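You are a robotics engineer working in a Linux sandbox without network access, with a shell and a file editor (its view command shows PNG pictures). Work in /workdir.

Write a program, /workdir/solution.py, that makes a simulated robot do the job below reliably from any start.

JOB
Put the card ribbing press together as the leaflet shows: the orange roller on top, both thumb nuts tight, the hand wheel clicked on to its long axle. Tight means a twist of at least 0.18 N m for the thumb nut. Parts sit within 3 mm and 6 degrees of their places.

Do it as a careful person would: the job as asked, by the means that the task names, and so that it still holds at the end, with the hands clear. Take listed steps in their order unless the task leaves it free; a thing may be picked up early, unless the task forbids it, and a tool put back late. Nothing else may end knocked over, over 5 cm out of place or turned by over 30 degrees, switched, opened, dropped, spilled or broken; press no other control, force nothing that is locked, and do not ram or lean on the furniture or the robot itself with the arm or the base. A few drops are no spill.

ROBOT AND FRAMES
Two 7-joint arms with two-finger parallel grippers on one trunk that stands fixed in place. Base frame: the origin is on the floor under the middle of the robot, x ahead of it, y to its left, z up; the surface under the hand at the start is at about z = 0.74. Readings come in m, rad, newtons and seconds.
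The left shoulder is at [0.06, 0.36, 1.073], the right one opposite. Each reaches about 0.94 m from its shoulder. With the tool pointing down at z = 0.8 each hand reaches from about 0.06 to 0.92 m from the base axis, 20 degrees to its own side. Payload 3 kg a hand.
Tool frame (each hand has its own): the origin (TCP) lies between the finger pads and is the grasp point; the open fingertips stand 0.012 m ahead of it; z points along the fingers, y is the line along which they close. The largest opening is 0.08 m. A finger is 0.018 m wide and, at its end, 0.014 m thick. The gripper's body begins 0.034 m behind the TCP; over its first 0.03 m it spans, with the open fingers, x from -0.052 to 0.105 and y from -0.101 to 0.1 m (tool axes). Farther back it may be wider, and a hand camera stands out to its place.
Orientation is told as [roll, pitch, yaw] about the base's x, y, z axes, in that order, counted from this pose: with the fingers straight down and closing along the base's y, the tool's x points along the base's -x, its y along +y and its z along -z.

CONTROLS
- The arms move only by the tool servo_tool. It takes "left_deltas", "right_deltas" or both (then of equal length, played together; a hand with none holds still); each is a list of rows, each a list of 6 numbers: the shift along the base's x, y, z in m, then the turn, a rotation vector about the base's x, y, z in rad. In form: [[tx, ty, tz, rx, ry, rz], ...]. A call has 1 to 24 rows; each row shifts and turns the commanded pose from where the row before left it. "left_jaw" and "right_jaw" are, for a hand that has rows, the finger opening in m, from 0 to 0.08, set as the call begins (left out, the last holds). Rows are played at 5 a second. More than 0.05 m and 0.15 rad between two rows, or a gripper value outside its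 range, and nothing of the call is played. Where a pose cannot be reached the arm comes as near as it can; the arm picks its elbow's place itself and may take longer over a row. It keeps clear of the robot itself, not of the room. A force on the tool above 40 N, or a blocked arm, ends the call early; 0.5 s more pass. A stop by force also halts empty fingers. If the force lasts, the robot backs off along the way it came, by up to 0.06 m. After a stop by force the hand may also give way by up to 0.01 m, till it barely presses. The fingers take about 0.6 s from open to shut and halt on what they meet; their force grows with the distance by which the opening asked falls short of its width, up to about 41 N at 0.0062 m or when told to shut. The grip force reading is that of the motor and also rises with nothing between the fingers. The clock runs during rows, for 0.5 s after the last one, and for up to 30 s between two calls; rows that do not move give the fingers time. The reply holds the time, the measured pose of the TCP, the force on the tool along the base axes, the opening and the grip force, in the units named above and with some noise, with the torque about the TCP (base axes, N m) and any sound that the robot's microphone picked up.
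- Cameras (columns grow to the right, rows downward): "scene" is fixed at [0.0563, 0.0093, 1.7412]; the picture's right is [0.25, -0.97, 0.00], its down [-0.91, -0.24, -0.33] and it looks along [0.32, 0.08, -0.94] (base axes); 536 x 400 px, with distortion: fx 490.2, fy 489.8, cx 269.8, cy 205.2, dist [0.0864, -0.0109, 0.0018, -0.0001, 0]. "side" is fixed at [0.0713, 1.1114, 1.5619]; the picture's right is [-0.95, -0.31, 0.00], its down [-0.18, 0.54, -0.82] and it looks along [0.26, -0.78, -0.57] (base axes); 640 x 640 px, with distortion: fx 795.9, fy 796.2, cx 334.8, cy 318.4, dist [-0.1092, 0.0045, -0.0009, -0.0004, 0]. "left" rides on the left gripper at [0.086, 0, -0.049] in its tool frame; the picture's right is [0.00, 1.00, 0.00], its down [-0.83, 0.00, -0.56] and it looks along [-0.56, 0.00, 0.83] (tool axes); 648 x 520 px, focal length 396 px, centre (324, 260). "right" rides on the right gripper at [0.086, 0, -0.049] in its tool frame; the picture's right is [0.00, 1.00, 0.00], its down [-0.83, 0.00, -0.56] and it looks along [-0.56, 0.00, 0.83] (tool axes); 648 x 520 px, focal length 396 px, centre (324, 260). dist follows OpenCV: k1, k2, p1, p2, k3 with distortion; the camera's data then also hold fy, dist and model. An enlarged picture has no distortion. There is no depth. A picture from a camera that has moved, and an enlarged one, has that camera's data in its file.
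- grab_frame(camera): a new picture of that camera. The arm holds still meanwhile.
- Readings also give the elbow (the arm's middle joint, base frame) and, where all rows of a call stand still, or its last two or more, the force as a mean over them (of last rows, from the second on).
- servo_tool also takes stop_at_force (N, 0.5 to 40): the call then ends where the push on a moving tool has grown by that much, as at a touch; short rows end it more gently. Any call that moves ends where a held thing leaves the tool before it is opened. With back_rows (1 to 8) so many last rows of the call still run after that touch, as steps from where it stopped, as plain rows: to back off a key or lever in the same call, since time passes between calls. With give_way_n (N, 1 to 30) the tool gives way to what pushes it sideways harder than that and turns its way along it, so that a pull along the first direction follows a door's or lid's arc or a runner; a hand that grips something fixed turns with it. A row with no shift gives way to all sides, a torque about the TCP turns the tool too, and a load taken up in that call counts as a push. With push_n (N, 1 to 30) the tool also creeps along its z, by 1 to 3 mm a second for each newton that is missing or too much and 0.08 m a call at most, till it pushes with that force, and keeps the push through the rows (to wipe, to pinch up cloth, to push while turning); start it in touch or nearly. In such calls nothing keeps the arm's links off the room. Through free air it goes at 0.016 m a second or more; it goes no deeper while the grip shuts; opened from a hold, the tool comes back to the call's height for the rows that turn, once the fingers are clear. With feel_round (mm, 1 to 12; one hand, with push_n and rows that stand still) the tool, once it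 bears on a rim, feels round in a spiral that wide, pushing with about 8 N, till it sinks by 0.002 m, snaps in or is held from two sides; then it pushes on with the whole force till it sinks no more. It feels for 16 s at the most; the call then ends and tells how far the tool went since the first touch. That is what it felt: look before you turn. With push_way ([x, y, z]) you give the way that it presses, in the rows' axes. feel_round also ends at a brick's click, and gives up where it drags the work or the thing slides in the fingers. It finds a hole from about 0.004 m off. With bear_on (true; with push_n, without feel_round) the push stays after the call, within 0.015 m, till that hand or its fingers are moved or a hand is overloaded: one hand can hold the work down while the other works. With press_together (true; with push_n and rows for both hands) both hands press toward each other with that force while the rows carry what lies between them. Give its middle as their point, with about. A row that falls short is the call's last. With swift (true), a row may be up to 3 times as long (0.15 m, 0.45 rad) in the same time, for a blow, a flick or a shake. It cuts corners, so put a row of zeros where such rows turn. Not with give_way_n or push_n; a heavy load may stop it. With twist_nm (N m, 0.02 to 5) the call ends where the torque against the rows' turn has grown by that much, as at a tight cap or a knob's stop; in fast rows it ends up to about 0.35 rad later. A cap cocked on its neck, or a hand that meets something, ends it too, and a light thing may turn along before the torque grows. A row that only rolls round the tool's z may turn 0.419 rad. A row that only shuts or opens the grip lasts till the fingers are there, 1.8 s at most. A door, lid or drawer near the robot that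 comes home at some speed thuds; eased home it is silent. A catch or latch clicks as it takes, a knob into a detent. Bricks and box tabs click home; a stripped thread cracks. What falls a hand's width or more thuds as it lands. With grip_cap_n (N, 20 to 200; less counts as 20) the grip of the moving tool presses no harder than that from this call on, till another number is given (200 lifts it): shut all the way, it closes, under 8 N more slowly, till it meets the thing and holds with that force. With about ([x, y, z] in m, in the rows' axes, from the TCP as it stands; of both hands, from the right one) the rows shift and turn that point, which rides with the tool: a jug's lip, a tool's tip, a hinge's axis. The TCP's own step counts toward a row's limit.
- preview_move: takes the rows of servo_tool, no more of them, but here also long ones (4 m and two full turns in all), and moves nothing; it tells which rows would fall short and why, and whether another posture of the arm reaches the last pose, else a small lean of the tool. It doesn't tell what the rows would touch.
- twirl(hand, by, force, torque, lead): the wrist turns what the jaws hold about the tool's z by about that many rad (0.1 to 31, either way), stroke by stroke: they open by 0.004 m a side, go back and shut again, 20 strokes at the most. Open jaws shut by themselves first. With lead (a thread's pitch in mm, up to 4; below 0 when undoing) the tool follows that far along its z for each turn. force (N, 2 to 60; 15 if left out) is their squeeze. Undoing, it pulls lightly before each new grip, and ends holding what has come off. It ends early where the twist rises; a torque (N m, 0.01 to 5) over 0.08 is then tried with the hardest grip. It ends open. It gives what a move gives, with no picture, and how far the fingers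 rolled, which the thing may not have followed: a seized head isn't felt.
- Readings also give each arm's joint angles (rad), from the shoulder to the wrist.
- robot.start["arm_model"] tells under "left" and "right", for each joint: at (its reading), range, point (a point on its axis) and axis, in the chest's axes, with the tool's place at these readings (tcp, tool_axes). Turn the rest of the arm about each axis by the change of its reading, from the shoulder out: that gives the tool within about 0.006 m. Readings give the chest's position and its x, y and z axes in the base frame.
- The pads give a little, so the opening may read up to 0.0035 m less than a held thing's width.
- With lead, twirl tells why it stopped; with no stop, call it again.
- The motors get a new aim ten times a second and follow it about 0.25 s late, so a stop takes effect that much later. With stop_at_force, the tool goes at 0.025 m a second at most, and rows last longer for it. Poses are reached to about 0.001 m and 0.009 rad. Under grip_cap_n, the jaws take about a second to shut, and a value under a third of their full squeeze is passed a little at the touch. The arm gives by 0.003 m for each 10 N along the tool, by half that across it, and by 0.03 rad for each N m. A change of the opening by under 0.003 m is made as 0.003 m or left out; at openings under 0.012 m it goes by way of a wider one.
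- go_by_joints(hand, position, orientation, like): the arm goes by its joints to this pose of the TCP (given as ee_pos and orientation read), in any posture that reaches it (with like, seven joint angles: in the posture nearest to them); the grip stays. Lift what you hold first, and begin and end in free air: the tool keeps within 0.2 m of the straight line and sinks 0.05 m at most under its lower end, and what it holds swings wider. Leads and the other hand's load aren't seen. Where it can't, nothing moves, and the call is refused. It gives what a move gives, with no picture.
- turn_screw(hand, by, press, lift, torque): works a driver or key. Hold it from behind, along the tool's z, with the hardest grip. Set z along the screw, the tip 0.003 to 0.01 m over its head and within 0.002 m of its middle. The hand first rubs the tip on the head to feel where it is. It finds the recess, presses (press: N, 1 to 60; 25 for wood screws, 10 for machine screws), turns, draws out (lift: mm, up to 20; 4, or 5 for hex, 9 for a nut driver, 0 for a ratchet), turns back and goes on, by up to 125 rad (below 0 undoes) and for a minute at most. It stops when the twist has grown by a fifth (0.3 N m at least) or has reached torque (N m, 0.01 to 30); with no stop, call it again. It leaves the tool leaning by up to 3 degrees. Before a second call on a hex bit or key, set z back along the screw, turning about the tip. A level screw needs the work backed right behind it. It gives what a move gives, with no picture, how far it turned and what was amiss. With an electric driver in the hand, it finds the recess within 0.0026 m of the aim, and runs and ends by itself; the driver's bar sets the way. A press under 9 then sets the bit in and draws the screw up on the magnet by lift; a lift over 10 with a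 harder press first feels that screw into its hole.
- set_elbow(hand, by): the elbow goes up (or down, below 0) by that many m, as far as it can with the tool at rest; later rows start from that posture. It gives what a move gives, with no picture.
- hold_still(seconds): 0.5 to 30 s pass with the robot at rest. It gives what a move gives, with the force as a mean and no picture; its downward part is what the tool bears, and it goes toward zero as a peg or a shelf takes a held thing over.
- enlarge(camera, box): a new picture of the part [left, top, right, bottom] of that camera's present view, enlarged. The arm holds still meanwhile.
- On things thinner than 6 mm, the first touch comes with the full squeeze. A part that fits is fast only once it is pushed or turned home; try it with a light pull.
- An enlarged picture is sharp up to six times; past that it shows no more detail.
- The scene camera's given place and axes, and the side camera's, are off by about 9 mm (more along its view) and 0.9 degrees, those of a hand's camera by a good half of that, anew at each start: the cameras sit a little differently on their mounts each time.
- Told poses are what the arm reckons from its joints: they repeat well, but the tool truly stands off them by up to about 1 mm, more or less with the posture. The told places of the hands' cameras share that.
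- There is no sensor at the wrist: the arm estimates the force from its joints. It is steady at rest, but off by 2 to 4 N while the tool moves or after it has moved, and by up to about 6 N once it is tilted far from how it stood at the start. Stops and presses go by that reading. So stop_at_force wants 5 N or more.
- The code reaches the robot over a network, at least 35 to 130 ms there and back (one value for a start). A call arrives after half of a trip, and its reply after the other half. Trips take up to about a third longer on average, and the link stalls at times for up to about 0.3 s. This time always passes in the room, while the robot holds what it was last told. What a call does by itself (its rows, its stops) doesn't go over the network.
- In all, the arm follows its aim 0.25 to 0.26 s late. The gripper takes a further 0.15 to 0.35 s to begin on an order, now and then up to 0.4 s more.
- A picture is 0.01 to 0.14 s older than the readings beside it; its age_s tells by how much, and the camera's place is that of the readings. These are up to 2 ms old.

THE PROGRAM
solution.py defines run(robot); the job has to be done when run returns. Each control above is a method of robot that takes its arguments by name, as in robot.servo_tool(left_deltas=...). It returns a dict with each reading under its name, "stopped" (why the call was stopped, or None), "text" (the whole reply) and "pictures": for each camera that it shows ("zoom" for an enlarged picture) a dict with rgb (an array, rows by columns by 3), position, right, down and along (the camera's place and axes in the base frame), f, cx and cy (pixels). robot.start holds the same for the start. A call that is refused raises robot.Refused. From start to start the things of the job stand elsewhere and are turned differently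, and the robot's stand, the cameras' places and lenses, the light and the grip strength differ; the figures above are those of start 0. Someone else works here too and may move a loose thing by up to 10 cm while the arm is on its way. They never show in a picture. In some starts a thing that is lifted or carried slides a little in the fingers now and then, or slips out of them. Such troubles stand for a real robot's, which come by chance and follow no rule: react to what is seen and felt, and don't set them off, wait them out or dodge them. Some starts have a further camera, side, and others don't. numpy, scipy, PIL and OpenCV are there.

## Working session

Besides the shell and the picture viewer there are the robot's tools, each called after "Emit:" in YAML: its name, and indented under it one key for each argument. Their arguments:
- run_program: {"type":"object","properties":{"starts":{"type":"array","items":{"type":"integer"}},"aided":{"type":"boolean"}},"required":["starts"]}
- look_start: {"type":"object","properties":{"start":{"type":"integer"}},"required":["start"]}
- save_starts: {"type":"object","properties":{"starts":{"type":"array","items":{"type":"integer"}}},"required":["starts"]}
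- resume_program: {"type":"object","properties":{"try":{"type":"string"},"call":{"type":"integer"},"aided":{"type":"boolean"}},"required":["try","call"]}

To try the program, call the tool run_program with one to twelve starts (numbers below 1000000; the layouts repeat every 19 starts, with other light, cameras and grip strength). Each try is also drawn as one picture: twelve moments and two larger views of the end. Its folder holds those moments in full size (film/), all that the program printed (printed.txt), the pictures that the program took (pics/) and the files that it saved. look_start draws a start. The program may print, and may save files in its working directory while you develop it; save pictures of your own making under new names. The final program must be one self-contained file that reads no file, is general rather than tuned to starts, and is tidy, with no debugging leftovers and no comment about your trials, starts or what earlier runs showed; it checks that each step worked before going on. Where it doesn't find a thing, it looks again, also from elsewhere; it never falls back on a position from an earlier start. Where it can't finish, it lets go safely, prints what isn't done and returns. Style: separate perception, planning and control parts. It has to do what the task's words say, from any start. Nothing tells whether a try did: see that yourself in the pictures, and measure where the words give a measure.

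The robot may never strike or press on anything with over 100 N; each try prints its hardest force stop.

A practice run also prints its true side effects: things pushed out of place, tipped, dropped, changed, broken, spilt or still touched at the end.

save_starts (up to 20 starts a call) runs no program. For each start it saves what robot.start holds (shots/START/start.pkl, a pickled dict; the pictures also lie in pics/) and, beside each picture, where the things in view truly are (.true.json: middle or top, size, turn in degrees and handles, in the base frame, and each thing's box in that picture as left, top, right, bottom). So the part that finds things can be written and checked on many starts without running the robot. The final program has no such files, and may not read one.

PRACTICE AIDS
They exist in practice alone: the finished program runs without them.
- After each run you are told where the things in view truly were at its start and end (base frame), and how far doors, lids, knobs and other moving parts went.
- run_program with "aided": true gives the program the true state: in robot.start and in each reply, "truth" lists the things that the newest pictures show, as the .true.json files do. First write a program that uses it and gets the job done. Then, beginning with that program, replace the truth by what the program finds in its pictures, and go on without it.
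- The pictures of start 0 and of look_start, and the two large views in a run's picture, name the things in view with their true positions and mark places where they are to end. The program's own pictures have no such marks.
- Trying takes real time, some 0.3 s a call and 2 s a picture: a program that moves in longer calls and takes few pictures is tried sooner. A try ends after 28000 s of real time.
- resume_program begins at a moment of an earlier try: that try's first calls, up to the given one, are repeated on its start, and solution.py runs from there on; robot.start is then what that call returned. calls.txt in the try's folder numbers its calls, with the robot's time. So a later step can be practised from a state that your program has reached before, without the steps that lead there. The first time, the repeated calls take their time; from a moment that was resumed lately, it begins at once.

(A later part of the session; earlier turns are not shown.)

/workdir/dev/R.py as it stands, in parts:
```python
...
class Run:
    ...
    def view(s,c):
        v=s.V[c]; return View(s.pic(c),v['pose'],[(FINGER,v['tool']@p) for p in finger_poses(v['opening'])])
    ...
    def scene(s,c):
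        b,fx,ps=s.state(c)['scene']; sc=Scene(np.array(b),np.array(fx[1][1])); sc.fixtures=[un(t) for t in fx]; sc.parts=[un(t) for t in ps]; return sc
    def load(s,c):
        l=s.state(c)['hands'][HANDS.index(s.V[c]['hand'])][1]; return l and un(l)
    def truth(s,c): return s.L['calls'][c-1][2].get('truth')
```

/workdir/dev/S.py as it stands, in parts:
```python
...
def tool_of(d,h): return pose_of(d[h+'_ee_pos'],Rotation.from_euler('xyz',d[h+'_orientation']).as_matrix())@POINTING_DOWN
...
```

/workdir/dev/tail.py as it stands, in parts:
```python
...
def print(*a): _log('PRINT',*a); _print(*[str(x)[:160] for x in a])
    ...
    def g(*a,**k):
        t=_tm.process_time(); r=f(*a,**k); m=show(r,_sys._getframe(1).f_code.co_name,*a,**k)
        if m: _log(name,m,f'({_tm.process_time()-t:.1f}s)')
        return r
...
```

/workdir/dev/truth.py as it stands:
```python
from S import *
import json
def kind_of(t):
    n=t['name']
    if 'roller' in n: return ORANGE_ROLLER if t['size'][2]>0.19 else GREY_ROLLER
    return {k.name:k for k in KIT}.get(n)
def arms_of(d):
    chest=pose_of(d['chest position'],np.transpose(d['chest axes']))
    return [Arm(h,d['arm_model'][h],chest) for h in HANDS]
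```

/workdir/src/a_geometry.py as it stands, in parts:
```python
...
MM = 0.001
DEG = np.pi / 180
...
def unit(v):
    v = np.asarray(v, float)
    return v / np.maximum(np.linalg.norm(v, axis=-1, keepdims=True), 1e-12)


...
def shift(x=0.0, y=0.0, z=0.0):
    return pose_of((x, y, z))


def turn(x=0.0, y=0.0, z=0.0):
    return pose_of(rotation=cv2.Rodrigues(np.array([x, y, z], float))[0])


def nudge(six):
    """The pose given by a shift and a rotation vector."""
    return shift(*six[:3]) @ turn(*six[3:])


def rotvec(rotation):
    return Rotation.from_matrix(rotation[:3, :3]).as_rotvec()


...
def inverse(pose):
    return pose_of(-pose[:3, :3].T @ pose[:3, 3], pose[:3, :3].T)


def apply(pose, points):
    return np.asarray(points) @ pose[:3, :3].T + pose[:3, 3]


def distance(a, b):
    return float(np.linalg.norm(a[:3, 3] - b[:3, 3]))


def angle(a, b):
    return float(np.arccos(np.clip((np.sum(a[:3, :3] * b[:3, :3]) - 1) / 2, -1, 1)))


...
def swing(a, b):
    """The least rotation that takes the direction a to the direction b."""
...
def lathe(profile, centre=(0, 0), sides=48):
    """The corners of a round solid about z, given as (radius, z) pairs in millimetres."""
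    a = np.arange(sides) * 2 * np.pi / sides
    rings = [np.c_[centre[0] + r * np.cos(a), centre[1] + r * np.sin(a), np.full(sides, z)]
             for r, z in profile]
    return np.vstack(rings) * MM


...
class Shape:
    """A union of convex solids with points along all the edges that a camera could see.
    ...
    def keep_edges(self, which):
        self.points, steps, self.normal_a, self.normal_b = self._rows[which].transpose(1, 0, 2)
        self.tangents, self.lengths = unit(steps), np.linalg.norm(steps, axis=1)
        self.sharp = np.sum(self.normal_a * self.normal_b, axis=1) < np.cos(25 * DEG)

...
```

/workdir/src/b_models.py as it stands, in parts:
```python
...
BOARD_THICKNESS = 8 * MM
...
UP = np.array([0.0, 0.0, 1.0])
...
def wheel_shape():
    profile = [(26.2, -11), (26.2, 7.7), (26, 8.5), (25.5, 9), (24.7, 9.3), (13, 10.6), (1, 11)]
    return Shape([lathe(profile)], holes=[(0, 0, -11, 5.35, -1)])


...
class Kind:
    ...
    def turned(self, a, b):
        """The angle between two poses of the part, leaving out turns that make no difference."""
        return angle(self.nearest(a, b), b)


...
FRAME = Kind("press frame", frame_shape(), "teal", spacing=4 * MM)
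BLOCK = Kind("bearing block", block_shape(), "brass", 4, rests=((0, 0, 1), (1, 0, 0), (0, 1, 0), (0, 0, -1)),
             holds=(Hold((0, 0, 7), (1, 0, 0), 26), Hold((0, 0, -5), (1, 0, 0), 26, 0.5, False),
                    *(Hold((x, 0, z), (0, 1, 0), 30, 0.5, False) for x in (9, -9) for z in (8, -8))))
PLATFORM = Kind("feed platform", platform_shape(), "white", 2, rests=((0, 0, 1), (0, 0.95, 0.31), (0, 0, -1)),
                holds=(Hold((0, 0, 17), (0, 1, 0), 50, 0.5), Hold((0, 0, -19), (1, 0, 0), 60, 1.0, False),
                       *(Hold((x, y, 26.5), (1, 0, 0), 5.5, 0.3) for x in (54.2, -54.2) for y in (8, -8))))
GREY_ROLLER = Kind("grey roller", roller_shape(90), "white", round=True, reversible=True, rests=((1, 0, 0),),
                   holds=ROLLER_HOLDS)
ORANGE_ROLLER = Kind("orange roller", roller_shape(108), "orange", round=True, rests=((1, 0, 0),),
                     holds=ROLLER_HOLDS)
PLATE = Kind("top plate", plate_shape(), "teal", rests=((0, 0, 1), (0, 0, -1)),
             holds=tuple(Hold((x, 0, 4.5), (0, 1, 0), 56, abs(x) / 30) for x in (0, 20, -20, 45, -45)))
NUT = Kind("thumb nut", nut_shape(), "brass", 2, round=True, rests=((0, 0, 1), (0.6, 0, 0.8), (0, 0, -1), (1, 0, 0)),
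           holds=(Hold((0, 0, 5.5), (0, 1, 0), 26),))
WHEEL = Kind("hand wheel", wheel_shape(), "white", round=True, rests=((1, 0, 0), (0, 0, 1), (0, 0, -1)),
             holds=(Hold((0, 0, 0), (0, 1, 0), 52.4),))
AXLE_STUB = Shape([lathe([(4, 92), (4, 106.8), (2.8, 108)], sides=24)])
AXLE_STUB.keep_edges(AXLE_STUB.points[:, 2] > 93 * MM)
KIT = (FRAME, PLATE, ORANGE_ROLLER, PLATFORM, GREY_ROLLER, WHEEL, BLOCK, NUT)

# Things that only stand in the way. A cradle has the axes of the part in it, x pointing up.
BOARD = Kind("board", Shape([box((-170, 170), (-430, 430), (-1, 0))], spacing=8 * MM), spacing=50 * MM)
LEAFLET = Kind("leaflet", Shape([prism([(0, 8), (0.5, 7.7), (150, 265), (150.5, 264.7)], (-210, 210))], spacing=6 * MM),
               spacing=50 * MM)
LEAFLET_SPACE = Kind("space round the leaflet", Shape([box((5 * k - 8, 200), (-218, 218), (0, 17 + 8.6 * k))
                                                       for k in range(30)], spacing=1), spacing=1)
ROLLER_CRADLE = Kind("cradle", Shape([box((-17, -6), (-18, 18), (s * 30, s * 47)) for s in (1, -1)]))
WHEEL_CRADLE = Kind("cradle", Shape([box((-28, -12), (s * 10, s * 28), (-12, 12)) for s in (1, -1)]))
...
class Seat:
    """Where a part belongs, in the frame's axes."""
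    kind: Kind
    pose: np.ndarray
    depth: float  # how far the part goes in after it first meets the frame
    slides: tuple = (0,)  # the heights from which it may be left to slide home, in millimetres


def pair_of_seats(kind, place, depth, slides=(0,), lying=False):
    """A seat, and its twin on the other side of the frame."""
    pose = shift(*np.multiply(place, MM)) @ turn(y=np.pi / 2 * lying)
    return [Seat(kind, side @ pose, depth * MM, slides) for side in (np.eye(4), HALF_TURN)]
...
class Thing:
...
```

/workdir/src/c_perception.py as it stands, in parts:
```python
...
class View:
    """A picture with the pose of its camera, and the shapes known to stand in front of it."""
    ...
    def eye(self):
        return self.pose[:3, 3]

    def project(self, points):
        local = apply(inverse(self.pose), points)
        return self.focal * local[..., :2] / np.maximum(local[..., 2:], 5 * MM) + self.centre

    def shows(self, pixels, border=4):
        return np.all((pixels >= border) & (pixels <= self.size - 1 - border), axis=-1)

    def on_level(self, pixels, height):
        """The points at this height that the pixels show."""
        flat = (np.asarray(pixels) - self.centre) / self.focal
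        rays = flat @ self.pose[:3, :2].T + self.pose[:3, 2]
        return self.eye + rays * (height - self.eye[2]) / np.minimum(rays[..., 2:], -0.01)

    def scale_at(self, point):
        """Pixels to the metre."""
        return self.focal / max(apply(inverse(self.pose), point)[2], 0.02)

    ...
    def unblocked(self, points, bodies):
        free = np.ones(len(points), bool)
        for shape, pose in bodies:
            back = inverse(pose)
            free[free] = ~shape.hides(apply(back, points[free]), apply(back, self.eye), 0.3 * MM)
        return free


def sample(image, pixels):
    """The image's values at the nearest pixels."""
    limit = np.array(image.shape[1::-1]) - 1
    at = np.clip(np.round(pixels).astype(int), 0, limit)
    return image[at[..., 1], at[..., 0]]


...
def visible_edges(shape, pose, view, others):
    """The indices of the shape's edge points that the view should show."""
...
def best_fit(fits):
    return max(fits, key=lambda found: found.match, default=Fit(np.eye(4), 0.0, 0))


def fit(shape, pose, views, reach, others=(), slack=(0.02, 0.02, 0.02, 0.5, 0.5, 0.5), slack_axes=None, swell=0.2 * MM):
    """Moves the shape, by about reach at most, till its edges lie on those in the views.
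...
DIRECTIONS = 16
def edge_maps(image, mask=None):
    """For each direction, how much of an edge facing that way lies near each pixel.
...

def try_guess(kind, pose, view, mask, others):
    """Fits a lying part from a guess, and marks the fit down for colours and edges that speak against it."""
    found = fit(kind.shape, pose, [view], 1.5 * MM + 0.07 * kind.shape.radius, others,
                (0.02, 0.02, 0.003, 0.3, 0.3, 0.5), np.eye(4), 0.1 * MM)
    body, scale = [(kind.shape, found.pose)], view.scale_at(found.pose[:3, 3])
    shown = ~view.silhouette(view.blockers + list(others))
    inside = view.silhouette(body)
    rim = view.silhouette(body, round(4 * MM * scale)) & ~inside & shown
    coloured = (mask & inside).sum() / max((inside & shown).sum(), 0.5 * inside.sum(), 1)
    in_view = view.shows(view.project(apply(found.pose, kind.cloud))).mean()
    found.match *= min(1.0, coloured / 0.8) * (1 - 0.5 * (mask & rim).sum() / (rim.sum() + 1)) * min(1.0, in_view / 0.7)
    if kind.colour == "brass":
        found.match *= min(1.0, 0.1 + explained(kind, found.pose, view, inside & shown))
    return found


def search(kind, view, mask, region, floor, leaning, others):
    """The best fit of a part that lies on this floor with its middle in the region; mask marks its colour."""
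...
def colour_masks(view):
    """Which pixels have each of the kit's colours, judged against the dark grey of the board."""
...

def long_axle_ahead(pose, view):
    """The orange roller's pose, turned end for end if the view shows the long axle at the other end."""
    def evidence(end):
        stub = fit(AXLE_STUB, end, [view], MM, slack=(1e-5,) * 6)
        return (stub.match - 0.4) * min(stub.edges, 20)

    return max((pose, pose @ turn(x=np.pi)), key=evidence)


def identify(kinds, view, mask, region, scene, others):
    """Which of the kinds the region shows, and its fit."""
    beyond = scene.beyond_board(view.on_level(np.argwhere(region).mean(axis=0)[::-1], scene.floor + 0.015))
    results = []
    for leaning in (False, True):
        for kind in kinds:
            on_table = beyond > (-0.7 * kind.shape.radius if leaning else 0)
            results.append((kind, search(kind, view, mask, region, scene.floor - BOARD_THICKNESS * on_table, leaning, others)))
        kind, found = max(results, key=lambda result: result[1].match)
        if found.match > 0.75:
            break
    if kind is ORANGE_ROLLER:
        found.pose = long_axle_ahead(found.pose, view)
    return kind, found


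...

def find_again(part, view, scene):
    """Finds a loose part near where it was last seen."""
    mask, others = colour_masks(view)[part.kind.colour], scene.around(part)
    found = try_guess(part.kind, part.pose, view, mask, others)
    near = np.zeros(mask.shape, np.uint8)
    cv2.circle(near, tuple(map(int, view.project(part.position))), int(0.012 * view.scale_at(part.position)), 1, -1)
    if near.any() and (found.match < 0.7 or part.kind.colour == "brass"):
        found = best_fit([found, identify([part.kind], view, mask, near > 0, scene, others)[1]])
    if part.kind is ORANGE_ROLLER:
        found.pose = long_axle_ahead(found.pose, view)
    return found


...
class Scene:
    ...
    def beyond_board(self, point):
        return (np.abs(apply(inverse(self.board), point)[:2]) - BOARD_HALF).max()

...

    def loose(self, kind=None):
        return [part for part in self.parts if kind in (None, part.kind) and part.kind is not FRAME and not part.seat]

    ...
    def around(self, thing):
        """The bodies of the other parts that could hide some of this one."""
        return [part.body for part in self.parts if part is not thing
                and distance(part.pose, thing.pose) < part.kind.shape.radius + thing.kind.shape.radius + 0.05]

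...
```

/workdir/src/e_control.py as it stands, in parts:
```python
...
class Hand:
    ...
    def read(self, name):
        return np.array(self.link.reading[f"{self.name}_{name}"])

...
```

View /workdir/view/m.png

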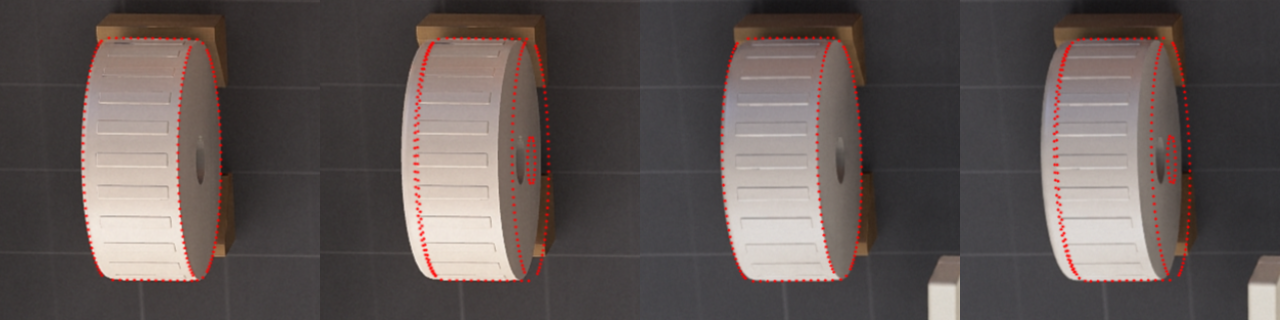

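```bash
cd /workdir && cp -r src /tmp/src_v1 && python - <<'E'
def sub(p,pairs):
    s=open(p).read()
    for a,b in pairs:
        assert s.count(a)==1,(p,a,s.count(a))
        s=s.replace(a,b)
    open(p,'w').write(s)
sub('src/a_geometry.py',[('''def rotvec(rotation):''','''def nudges(*values):
    """All poses that combine these values of the three shifts and the three turns."""
    six = np.stack(np.meshgrid(*values), axis=-1).reshape(-1, 6)
    poses = np.tile(np.eye(4), (len(six), 1, 1))
    poses[:, :3, 3], poses[:, :3, :3] = six[:, :3], Rotation.from_rotvec(six[:, 3:]).as_matrix()
    return poses


def either_way(reach, step):
    return np.arange(-round(reach / step), round(reach / step) + 1) * step


def rotvec(rotation):''')])
sub('src/b_models.py',[('''AXLE_STUB = Shape([lathe([(4, 92), (4, 106.8), (2.8, 108)], sides=24)])
AXLE_STUB.keep_edges(AXLE_STUB.points[:, 2] > 93 * MM)
KIT = (FRAME, PLATE, ORANGE_ROLLER, PLATFORM, GREY_ROLLER, WHEEL, BLOCK, NUT)
''','''KIT = (FRAME, PLATE, ORANGE_ROLLER, PLATFORM, GREY_ROLLER, WHEEL, BLOCK, NUT)

# Parts that look much the same from both ends: the edges that tell the ends apart, and the turn end for end.
AXLE_STUB = Shape([lathe([(4, 92), (4, 106.8), (2.8, 108)], sides=24)])
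AXLE_STUB.keep_edges(AXLE_STUB.points[:, 2] > 93 * MM)
WHEEL_BORE = wheel_shape()
WHEEL_BORE.keep_edges(~WHEEL_BORE.normal_b.any(axis=1))
END_MARKS = {ORANGE_ROLLER: (AXLE_STUB, turn(x=np.pi)), WHEEL: (WHEEL_BORE, shift(z=-2.7 * MM) @ turn(x=np.pi))}
'''),
('''    slides: tuple = (0,)  # the heights from which it may be left to slide home, in millimetres
''','''    slides: tuple = (0,)  # the heights from which it may be left to slide home, in millimetres

    @property
    def way_out(self):
        return self.pose[:3, 2] if self.kind is WHEEL else UP
''')])
sub('src/c_perception.py',[('''def long_axle_ahead(pose, view):
    """The orange roller's pose, turned end for end if the view shows the long axle at the other end."""
    def evidence(end):
        stub = fit(AXLE_STUB, end, [view], MM, slack=(1e-5,) * 6)
        return (stub.match - 0.4) * min(stub.edges, 20)

    return max((pose, pose @ turn(x=np.pi)), key=evidence)
''','''def right_way_round(kind, pose, view):
    """The part's pose, turned end for end if the view shows that it lies the other way round."""
    if kind not in END_MARKS:
        return pose
    mark, end_for_end = END_MARKS[kind]

    def evidence(way):
        found = fit(mark, way, [view], MM, slack=(0.2 * MM,) * 3 + (1e-5,) * 3)
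        return (found.match - 0.35) * min(found.edges, 20)

    return max((pose, pose @ end_for_end), key=evidence)
'''),
('''    if kind is ORANGE_ROLLER:
        found.pose = long_axle_ahead(found.pose, view)
    return kind, found
''','''    found.pose = right_way_round(kind, found.pose, view)
    return kind, found
'''),
('''    beyond = scene.beyond_board(view.on_level(np.argwhere(region).mean(axis=0)[::-1], scene.floor + 0.015))
    results = []
    for leaning in (False, True):
        for kind in kinds:
            on_table = beyond > (-0.7 * kind.shape.radius if leaning else 0)
            results.append((kind, search(kind, view, mask, region, scene.floor - BOARD_THICKNESS * on_table, leaning, others)))
''','''    spot = view.on_level(np.argwhere(region).mean(axis=0)[::-1], scene.floor + 0.015)
    results = []
    for leaning in (False, True):
        for kind in kinds:
            on_table = scene.beyond_board(spot) > (-0.7 * kind.shape.radius if leaning else 0)
            floors = [scene.floor - BOARD_THICKNESS * on_table] + scene.ledges(view.eye, spot)
            results += [(kind, search(kind, view, mask, region, floor, leaning, others)) for floor in floors]
'''),
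('''def find_again(part, view, scene):
    """Finds a loose part near where it was last seen."""
    mask, others = colour_masks(view)[part.kind.colour], scene.around(part)
    found = try_guess(part.kind, part.pose, view, mask, others)
    near = np.zeros(mask.shape, np.uint8)
    cv2.circle(near, tuple(map(int, view.project(part.position))), int(0.012 * view.scale_at(part.position)), 1, -1)
    if near.any() and (found.match < 0.7 or part.kind.colour == "brass"):
        found = best_fit([found, identify([part.kind], view, mask, near > 0, scene, others)[1]])
    if part.kind is ORANGE_ROLLER:
        found.pose = long_axle_ahead(found.pose, view)
    return found
''','''# ---------- Keeping track of known things

def shortlist(shape, pose, guesses, step, view, others=()):
    """The few of many guesses, step apart round the pose, that suit the picture's edges best."""
    index = visible_edges(shape, pose, view, others)
    if len(index) == 0:
        return []
    index = index[::len(index) // 80 + 1]
    zoom = min(1.0, 2 / (step * view.scale_at(apply(pose, shape.points[index].mean(axis=0)))))
    maps = edge_maps(cv2.resize(view.image, None, fx=zoom, fy=zoom, interpolation=cv2.INTER_AREA))
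    scores = []
    for some in np.array_split(guesses, len(guesses) // 2000 + 1):
        a, b = (view.project(points @ some[:, :3, :3].transpose(0, 2, 1) + some[:, None, :3, 3])
                for points in (shape.points[index], shape.points[index] + MM * shape.tangents[index]))
        bins = np.round(np.arctan2((a - b)[..., 0], (b - a)[..., 1]) * DIRECTIONS / (2 * np.pi)).astype(int) % DIRECTIONS
        at = np.clip((a + 0.5) * zoom, 0, np.array(maps.shape[:0:-1]) - 1).astype(int)
        scores.append(np.where(view.shows(a), maps[bins, at[..., 1], at[..., 0]], 0.25).mean(axis=1))
    best = []
    for guess in guesses[np.argsort(-np.concatenate(scores))[:300]]:
        if len(best) < 6 and all(distance(guess, other) + shape.radius * angle(guess, other) > 2.5 * step for other in best):
            best.append(guess)
    return best


def find_again(part, view, scene):
    """Finds a loose part near where it was last seen."""
    kind, others = part.kind, scene.around(part)
    mask = colour_masks(view)[kind.colour]
    found = try_guess(kind, part.pose, view, mask, others) if kind.colour == "brass" else fit_lying(kind, part.pose, view, others)
    near = np.zeros(mask.shape, np.uint8)
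    cv2.circle(near, tuple(map(int, view.project(part.position))), int(0.012 * view.scale_at(part.position)), 1, -1)
    if near.any() and (found.match < 0.7 or kind.colour == "brass"):
        found = best_fit([found, identify([kind], view, mask, near > 0, scene, others)[1]])
    found.pose = right_way_round(kind, found.pose, view)
    return found


def find_in_hand(load, view, tool):
    """Finds a held part, which may have slid or swung between the pads."""
    def fit_from(pose):
        return fit(load.kind.shape, pose, [view], 2.5 * MM, (), (0.002, 0.0005, 0.002, 0.01, 0.05, 0.01), tool)

    found = fit_from(tool @ load.pose)
    if found.match < 0.9:
        shifts = either_way(12 * MM, 2 * MM)
        guesses = tool @ nudges(shifts, 0, shifts, 0, either_way(30 * DEG, 2.5 * DEG), 0) @ load.pose
        slid = best_fit(map(fit_from, shortlist(load.kind.shape, tool @ load.pose, guesses, 2 * MM, view)))
        if slid.match > found.match + 0.08:
            return slid
    return found


def find_frame(scene, views, reach):
    """Finds the frame, with all that is built in, within reach of where it was last seen."""
    def fit_from(pose):
        others = [(part.kind.shape, pose @ part.seat.pose) for part in scene.built_in] + [part.body for part in scene.loose()]
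        return fit(FRAME.shape, pose, views, 4 * MM, others, (0.005, 0.005, 0.001, 0.003, 0.003, 0.05))

    frame = scene.frame
    found = fit_from(frame.pose)
    if found.match < 0.5:
        step = max(reach / 22, 2.5 * MM)
        guesses = frame.pose @ nudges(*[either_way(reach, step)] * 2, 0, 0, 0, either_way(6 * reach, 12 * step))
        moved = best_fit(fit_from(guess) for view in views
                         for guess in shortlist(FRAME.shape, frame.pose, guesses, step, view, scene.around(frame)))
        if moved.match > found.match + 0.08 and moved.edges > 50:
            return moved
    return found


def find_in_seat(part, seat, view, scene):
    """Finds a part in its seat, or on the way into it."""
    shape, frame, others = part.kind.shape, scene.frame.pose, scene.around(part)
    place = frame @ seat.pose

    def fit_from(pose):
        return fit(shape, pose, [view], 3 * MM, others, (0.003, 0.003, 0.0003, 0.02, 0.02, 0.03),
                   swing(UP, unit(view.eye - place[:3, 3])))

    found = fit_from(place)
    stuck = best_fit(fit_from(frame @ shift(*gap * seat.way_out) @ seat.pose)
                     for gap in np.arange(4 * MM, seat.depth + 4 * MM, 4 * MM) if found.match < 0.8)
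    return stuck if stuck.match > found.match + 0.1 else found
'''),
('''def try_guess(kind, pose, view, mask, others):
    """Fits a lying part from a guess, and marks the fit down for colours and edges that speak against it."""
    found = fit(kind.shape, pose, [view], 1.5 * MM + 0.07 * kind.shape.radius, others,
                (0.02, 0.02, 0.003, 0.3, 0.3, 0.5), np.eye(4), 0.1 * MM)
''','''def fit_lying(kind, pose, view, others):
    return fit(kind.shape, pose, [view], 1.5 * MM + 0.07 * kind.shape.radius, others,
               (0.02, 0.02, 0.003, 0.3, 0.3, 0.5), np.eye(4), 0.1 * MM)


def try_guess(kind, pose, view, mask, others):
    """Fits a lying part from a guess, and marks the fit down for colours and edges that speak against it."""
    found = fit_lying(kind, pose, view, others)
'''),
('''    def loose(self, kind=None):''','''    def ledges(self, eye, spot):
        """The height, if any, at which a part that shows from the eye toward this spot would lie on the press."""
        points = spot + np.outer(np.arange(0.11, 0.005, -0.002), (eye - spot) / (eye[2] - spot[2])) - 0.015 * UP
        inside = np.zeros(len(points), bool)
        for part in self.parts:
            if part.seat or part.kind is FRAME:
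                inside |= part.kind.shape.gap(apply(inverse(part.pose), points)) < 0
        return points[inside, 2][:1].tolist()

    def loose(self, kind=None):'''),
])
E
cat > dev/t_hole.py <<'E'
from R import *
M=pickle.load(open('dev/mounts.pkl','rb')); SC=pickle.load(open('dev/scenes.pkl','rb')); ims=[]
def ev(pose,v):
    return [(round(f.match,2),f.edges) for f in (fit(WHEEL_BORE,w,[v],MM,slack=(0.2*MM,)*3+(1e-5,)*3) for w in (pose,pose@END_MARKS[WHEEL][1]))],right_way_round(WHEEL,pose,v)[:3,2]
for s in SC:
    LL=pickle.load(open(f'runs/006_start{s}/log.pkl','rb')); L={l['name']:l for l in LL}; h='right'
    pose=[p for n,p in SC[s][2] if 'wheel' in n][0]
    T=tool_of(L['C_'+h]['read'],h)
    vs=[View(l['pic'],T@M[s,h]) for l in LL if l['name'][0]=='Z' and l['cam']==h]
    v=max([v for v in vs if v.shows(v.project(apply(pose,WHEEL.cloud))).all()],key=lambda v:v.focal)
    print(s,ev(pose,v))
r=Run('009_start3')
for c in (3,18):
    sc=r.scene(c-1); p=sc.loose(WHEEL)[0]; v=r.view(c); f=fit_lying(WHEEL,p.pose,v,()); print(c,f.match,ev(f.pose,v)); f=find_again(p,v,sc); g=fit_lying(WHEEL,f.pose,v,()); print(g.match,(f.pose[:3,3]-[t for t in r.truth(c) if 'wheel' in t['name']][0]['centre'])*1000,(g.pose[:3,3]-f.pose[:3,3])*1000)
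# in-hand search from displaced priors
r=Run('007_start3'); rng=np.random.default_rng(0)
for c in r.V:
    l=r.load(c-1+1) if c in [s['call'] for s in r.L['states']] else None
    if not l: continue
    v=r.view(c); T=r.V[c]['tool']; f0=find_in_hand(l,v,T); out=[]; t=time.time()
    for k in range(3):
        d=nudge(np.r_[rng.uniform(-8,8)*MM,0,rng.uniform(-8,8)*MM,0,rng.uniform(-18,18)*DEG,0])
        f=find_in_hand(Thing(l.kind,d@l.pose),v,T); out.append(f'{f.match:.2f} {distance(f.pose,f0.pose)*1000:.1f} {l.kind.turned(f.pose,f0.pose)/DEG:.1f}')
    print(c,l.kind.name,round(f0.match,2),f0.edges,out,round((time.time()-t)/3,1))
E
python dev/t_hole.py
```

```text
3 ([(0.0, 0), (0.15, 20)], array([ 0.  ,  1.  , -0.01]))
4 ([(0.0, 0), (0.22, 20)], array([-0.02,  1.  , -0.01]))
5 ([(0.0, 0), (0.38, 20)], array([-0.  , -1.  ,  0.01]))
7 ([(0.0, 0), (0.5, 20)], array([-0.  , -1.  ,  0.02]))
8 ([(0.0, 0), (0.29, 20)], array([ 0.  ,  1.  , -0.01]))
10 ([(0.0, 0), (0.54, 20)], array([-0.  , -1.  ,  0.02]))
12 ([(0.0, 0), (0.27, 20)], array([ 0.01,  1.  , -0.02]))
13 ([(0.0, 0), (0.47, 20)], array([-0.  , -1.  ,  0.02]))
16 ([(0.0, 0), (0.21, 20)], array([ 0.  ,  1.  , -0.02]))
17 ([(0.0, 0), (0.52, 20)], array([ 0.  , -1.  ,  0.01]))
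3 0.7677629561863135 ([(0.14, 24), (0.0, 0)], array([ 0., -1.,  0.]))
0.8817253489243356 [-0.15 -0.17  0.31] [-0.09 -0.03  0.02]
18 0.9574273941833849 ([(0.0, 0), (0.96, 24)], array([ 0., -1., -0.]))
0.9380434971442198 [0.46 0.2  0.01] [0.04 0.4  0.31]
44 bearing block 0.83 263 ['0.85 0.7 0.2', '0.84 0.2 0.1', '0.78 3.5 1.0'] 0.2
46 bearing block 0.84 263 ['0.83 1.6 0.3', '0.85 0.5 0.8', '0.82 0.8 0.3'] 0.2
48 bearing block 0.87 264 ['0.87 0.1 0.1', '0.87 0.5 0.0', '0.86 0.4 0.3'] 0.2
64 bearing block 0.83 264 ['0.84 0.2 0.2', '0.88 1.4 0.4', '0.83 0.1 0.1'] 0.2
66 bearing block 0.83 263 ['0.84 0.1 0.1', '0.84 0.1 0.1', '0.74 1.3 3.2'] 0.2
68 bearing block 0.85 264 ['0.85 0.0 0.0', '0.86 0.6 0.1', '0.85 0.3 0.1'] 0.2
80 grey roller 0.81 193 ['0.77 1.0 0.6', '0.77 1.0 0.6', '0.77 0.7 0.4'] 0.2
83 grey roller 0.81 194 ['0.80 0.5 0.3', '0.80 0.8 0.5', '0.81 0.6 0.4'] 0.2
85 grey roller 0.81 193 ['0.84 0.6 0.3', '0.58 4.5 4.6', '0.83 1.2 0.8'] 0.1
88 grey roller 0.82 193 ['0.82 0.1 0.1', '0.83 0.7 0.3', '0.82 0.2 0.1'] 0.2
90 grey roller 0.86 193 ['0.84 0.6 0.3', '0.22 11.4 15.7', '0.45 5.9 2.2'] 0.2
102 feed platform 0.71 239 ['0.70 0.1 0.0', '0.69 0.5 0.1', '0.69 0.3 0.1'] 0.2
104 feed platform 0.74 241 ['0.77 0.3 0.1', '0.81 0.9 0.4', '0.77 0.3 0.1'] 0.2
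106 feed platform 0.71 240 ['0.76 1.0 0.6', '0.72 0.3 0.2', '0.76 2.0 0.7'] 0.2
121 feed platform 0.8 221 ['0.86 0.7 0.1', '0.76 0.6 0.1', '0.87 0.6 0.1'] 0.2
123 feed platform 0.85 222 ['0.84 0.2 0.0', '0.84 0.5 0.1', '0.84 0.4 0.1'] 0.2
125 feed platform 0.81 221 ['0.85 0.9 0.2', '0.85 0.6 0.1', '0.80 0.0 0.0'] 0.1
138 bearing block 0.82 264 ['0.82 0.1 0.1', '0.82 0.3 0.0', '0.82 0.1 0.1'] 0.2
140 bearing block 0.67 262 ['0.67 0.8 6.3', '0.48 3.8 13.0', '0.67 1.3 2.9'] 0.2
142 bearing block 0.83 262 ['0.84 0.5 0.0', '0.84 0.9 0.2', '0.86 1.9 0.5'] 0.2
169 bearing block 0.75 262 ['0.75 0.1 0.2', '0.80 1.4 0.7', '0.74 0.2 0.1'] 0.2
171 bearing block 0.88 262 ['0.88 0.1 0.1', '0.88 0.9 0.3', '0.90 1.1 0.3'] 0.2
173 bearing block 0.85 262 ['0.86 0.2 0.0', '0.85 0.6 0.2', '0.85 0.0 0.0'] 0.2
185 orange roller 0.84 203 ['0.86 0.2 0.1', '0.84 0.1 0.1', '0.88 0.4 0.1'] 0.2
188 orange roller 0.89 202 ['0.88 0.4 0.2', '0.88 0.4 0.0', '0.87 0.8 0.2'] 0.2
190 orange roller 0.81 206 ['0.83 0.4 0.1', '0.80 0.2 0.0', '0.82 0.2 0.1'] 0.2
204 top plate 0.99 132 ['0.99 0.3 0.0', '0.75 19.8 0.1', '0.99 0.4 0.1'] 0.1
207 top plate 0.98 133 ['0.98 0.3 0.3', '0.98 0.2 0.2', '0.96 0.7 0.6'] 0.1
210 top plate 0.99 133 ['0.99 0.1 0.1', '0.99 0.2 0.2', '0.99 0.4 0.1'] 0.1
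```

```bash
cd /workdir && cat > dev/ed.py <<'E'
def sub(p,pairs):
    p='/workdir/'+p; s=open(p).read()
    for a,b in pairs:
        assert s.count(a)==1,(p,a,s.count(a))
        s=s.replace(a,b)
    open(p,'w').write(s)
def between(p,a,b,new):
    p='/workdir/'+p; s=open(p).read(); i=s.index(a); j=s.index(b,i+1) if b else len(s); open(p,'w').write(s[:i]+new+s[j:])
E
cd dev && python - <<'E'
from ed import *
between('src/b_models.py','KIT = (FRAME','\n# Things that only stand','''KIT = (FRAME, PLATE, ORANGE_ROLLER, PLATFORM, GREY_ROLLER, WHEEL, BLOCK, NUT)
AXLE_STUB = Shape([lathe([(4, 92), (4, 106.8), (2.8, 108)], sides=24)])  # what the long axle has more
AXLE_STUB.keep_edges(AXLE_STUB.points[:, 2] > 93 * MM)
''')
between('src/c_perception.py','def right_way_round','def identify','''def long_axle_evidence(pose, view):
    stub = fit(AXLE_STUB, pose, [view], MM, slack=(1e-5,) * 6)
    return (stub.match - 0.4) * min(stub.edges, 20)


def bore_evidence(pose, view):
    """Above zero if the wheel's face has a dark middle, below if it is plain, zero if it does not show."""
    bore, face = (apply(pose, lathe([(radius, -11) for radius in radii], sides=16)) for radii in ((1, 2.5, 4), (10, 13)))
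    facing = unit(view.eye - bore[0]) @ pose[:3, 2] < -0.12
    if not (facing and view.shows(view.project(face)).all() and view.unblocked(face, view.blockers).all()):
        return 0.0
    bore, face = (sample(view.image, view.project(points)).sum(axis=1) for points in (bore, face))
    return (np.percentile(bore, 90).clip(np.median(face)) - np.percentile(bore, 15)) / np.median(face) - 0.1


def right_way_round(kind, pose, view):
    """The pose of a part that looks much the same from both ends, turned end for end if the view says so."""
    if kind is ORANGE_ROLLER:
        return max((pose, pose @ turn(x=np.pi)), key=lambda way: long_axle_evidence(way, view))
    if kind is WHEEL:
        return max((pose, pose @ shift(z=-2.7 * MM) @ turn(x=np.pi)), key=lambda way: bore_evidence(way, view))
    return pose


''')
between('src/c_perception.py','    found = fit_from(tool @ load.pose)','def find_frame','''    found = fit_from(tool @ load.pose)
    for reach, step in ((12 * MM, 2 * MM), (7 * MM, MM)):
        if found.match < 0.85:
            slides = nudges(either_way(reach, step), 0, either_way(reach, step), 0, either_way(44 * reach, 22 * step), 0)
            guesses = shortlist(load.kind.shape, found.pose, tool @ slides @ inverse(tool) @ found.pose, step, view)
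            slid = best_fit(fit_from(fit_from(guess).pose) for guess in guesses)
            if slid.match > found.match + 0.05 and slid.edges > 0.6 * found.edges:
                found = slid
    return found


''')
sub('dev/t_hole.py',[("[(round(f.match,2),f.edges) for f in (fit(WHEEL_BORE,w,[v],MM,slack=(0.2*MM,)*3+(1e-5,)*3) for w in (pose,pose@END_MARKS[WHEEL][1]))]","[round(float(bore_evidence(w,v)),2) for w in (pose,pose@shift(z=-2.7*MM)@turn(x=np.pi))]"),
("    print(c,l.kind.name,round(f0.match,2),f0.edges,out,round((time.time()-t)/3,1))","    bad=[o for o in out if float(o.split()[1])>1.2 or float(o.split()[2])>1.5]\n    if bad or distance(f0.pose,T@l.pose)>MM: print(c,l.kind.name,round(f0.match,2),f0.edges,round(distance(f0.pose,T@l.pose)*1000,1),bad,round((time.time()-t)/3,1))")])
E
cd ..; python dev/t_hole.py; python dev/o.py 007_start3 140 90 204 106
```

```text
3 ([0.0, 0.16], array([-0.  , -1.  ,  0.01]))
4 ([0.0, 0.18], array([ 0.02, -1.  ,  0.01]))
5 ([0.0, 0.35], array([-0.  , -1.  ,  0.01]))
7 ([0.0, 0.15], array([-0.  , -1.  ,  0.02]))
8 ([0.0, 0.14], array([-0.  , -1.  ,  0.01]))
10 ([0.0, 0.24], array([-0.  , -1.  ,  0.02]))
12 ([0.0, 0.3], array([-0.01, -1.  ,  0.02]))
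13 ([0.0, 0.14], array([-0.  , -1.  ,  0.02]))
16 ([0.0, 0.26], array([-0.  , -1.  ,  0.02]))
17 ([0.0, 0.24], array([ 0.  , -1.  ,  0.01]))
3 0.7677629561863135 ([-0.03, 0.0], array([ 0., -1.,  0.]))
0.8817253489243356 [-0.15 -0.17  0.31] [-0.09 -0.03  0.02]
18 0.9574273941833849 ([0.0, 0.63], array([ 0., -1., -0.]))
0.9380434971442198 [0.46 0.2  0.01] [0.04 0.4  0.31]
80 grey roller 0.81 193 1.1 [] 0.5
83 grey roller 0.81 194 1.4 [] 0.5
88 grey roller 0.82 193 1.3 [] 0.5
90 grey roller 0.86 193 0.9 ['0.69 1.9 1.1'] 0.6
140 bearing block 0.67 262 0.1 ['0.67 0.7 2.0', '0.69 0.5 6.3'] 0.6
204 top plate 0.99 132 0.1 ['0.75 16.7 0.0'] 0.3
```

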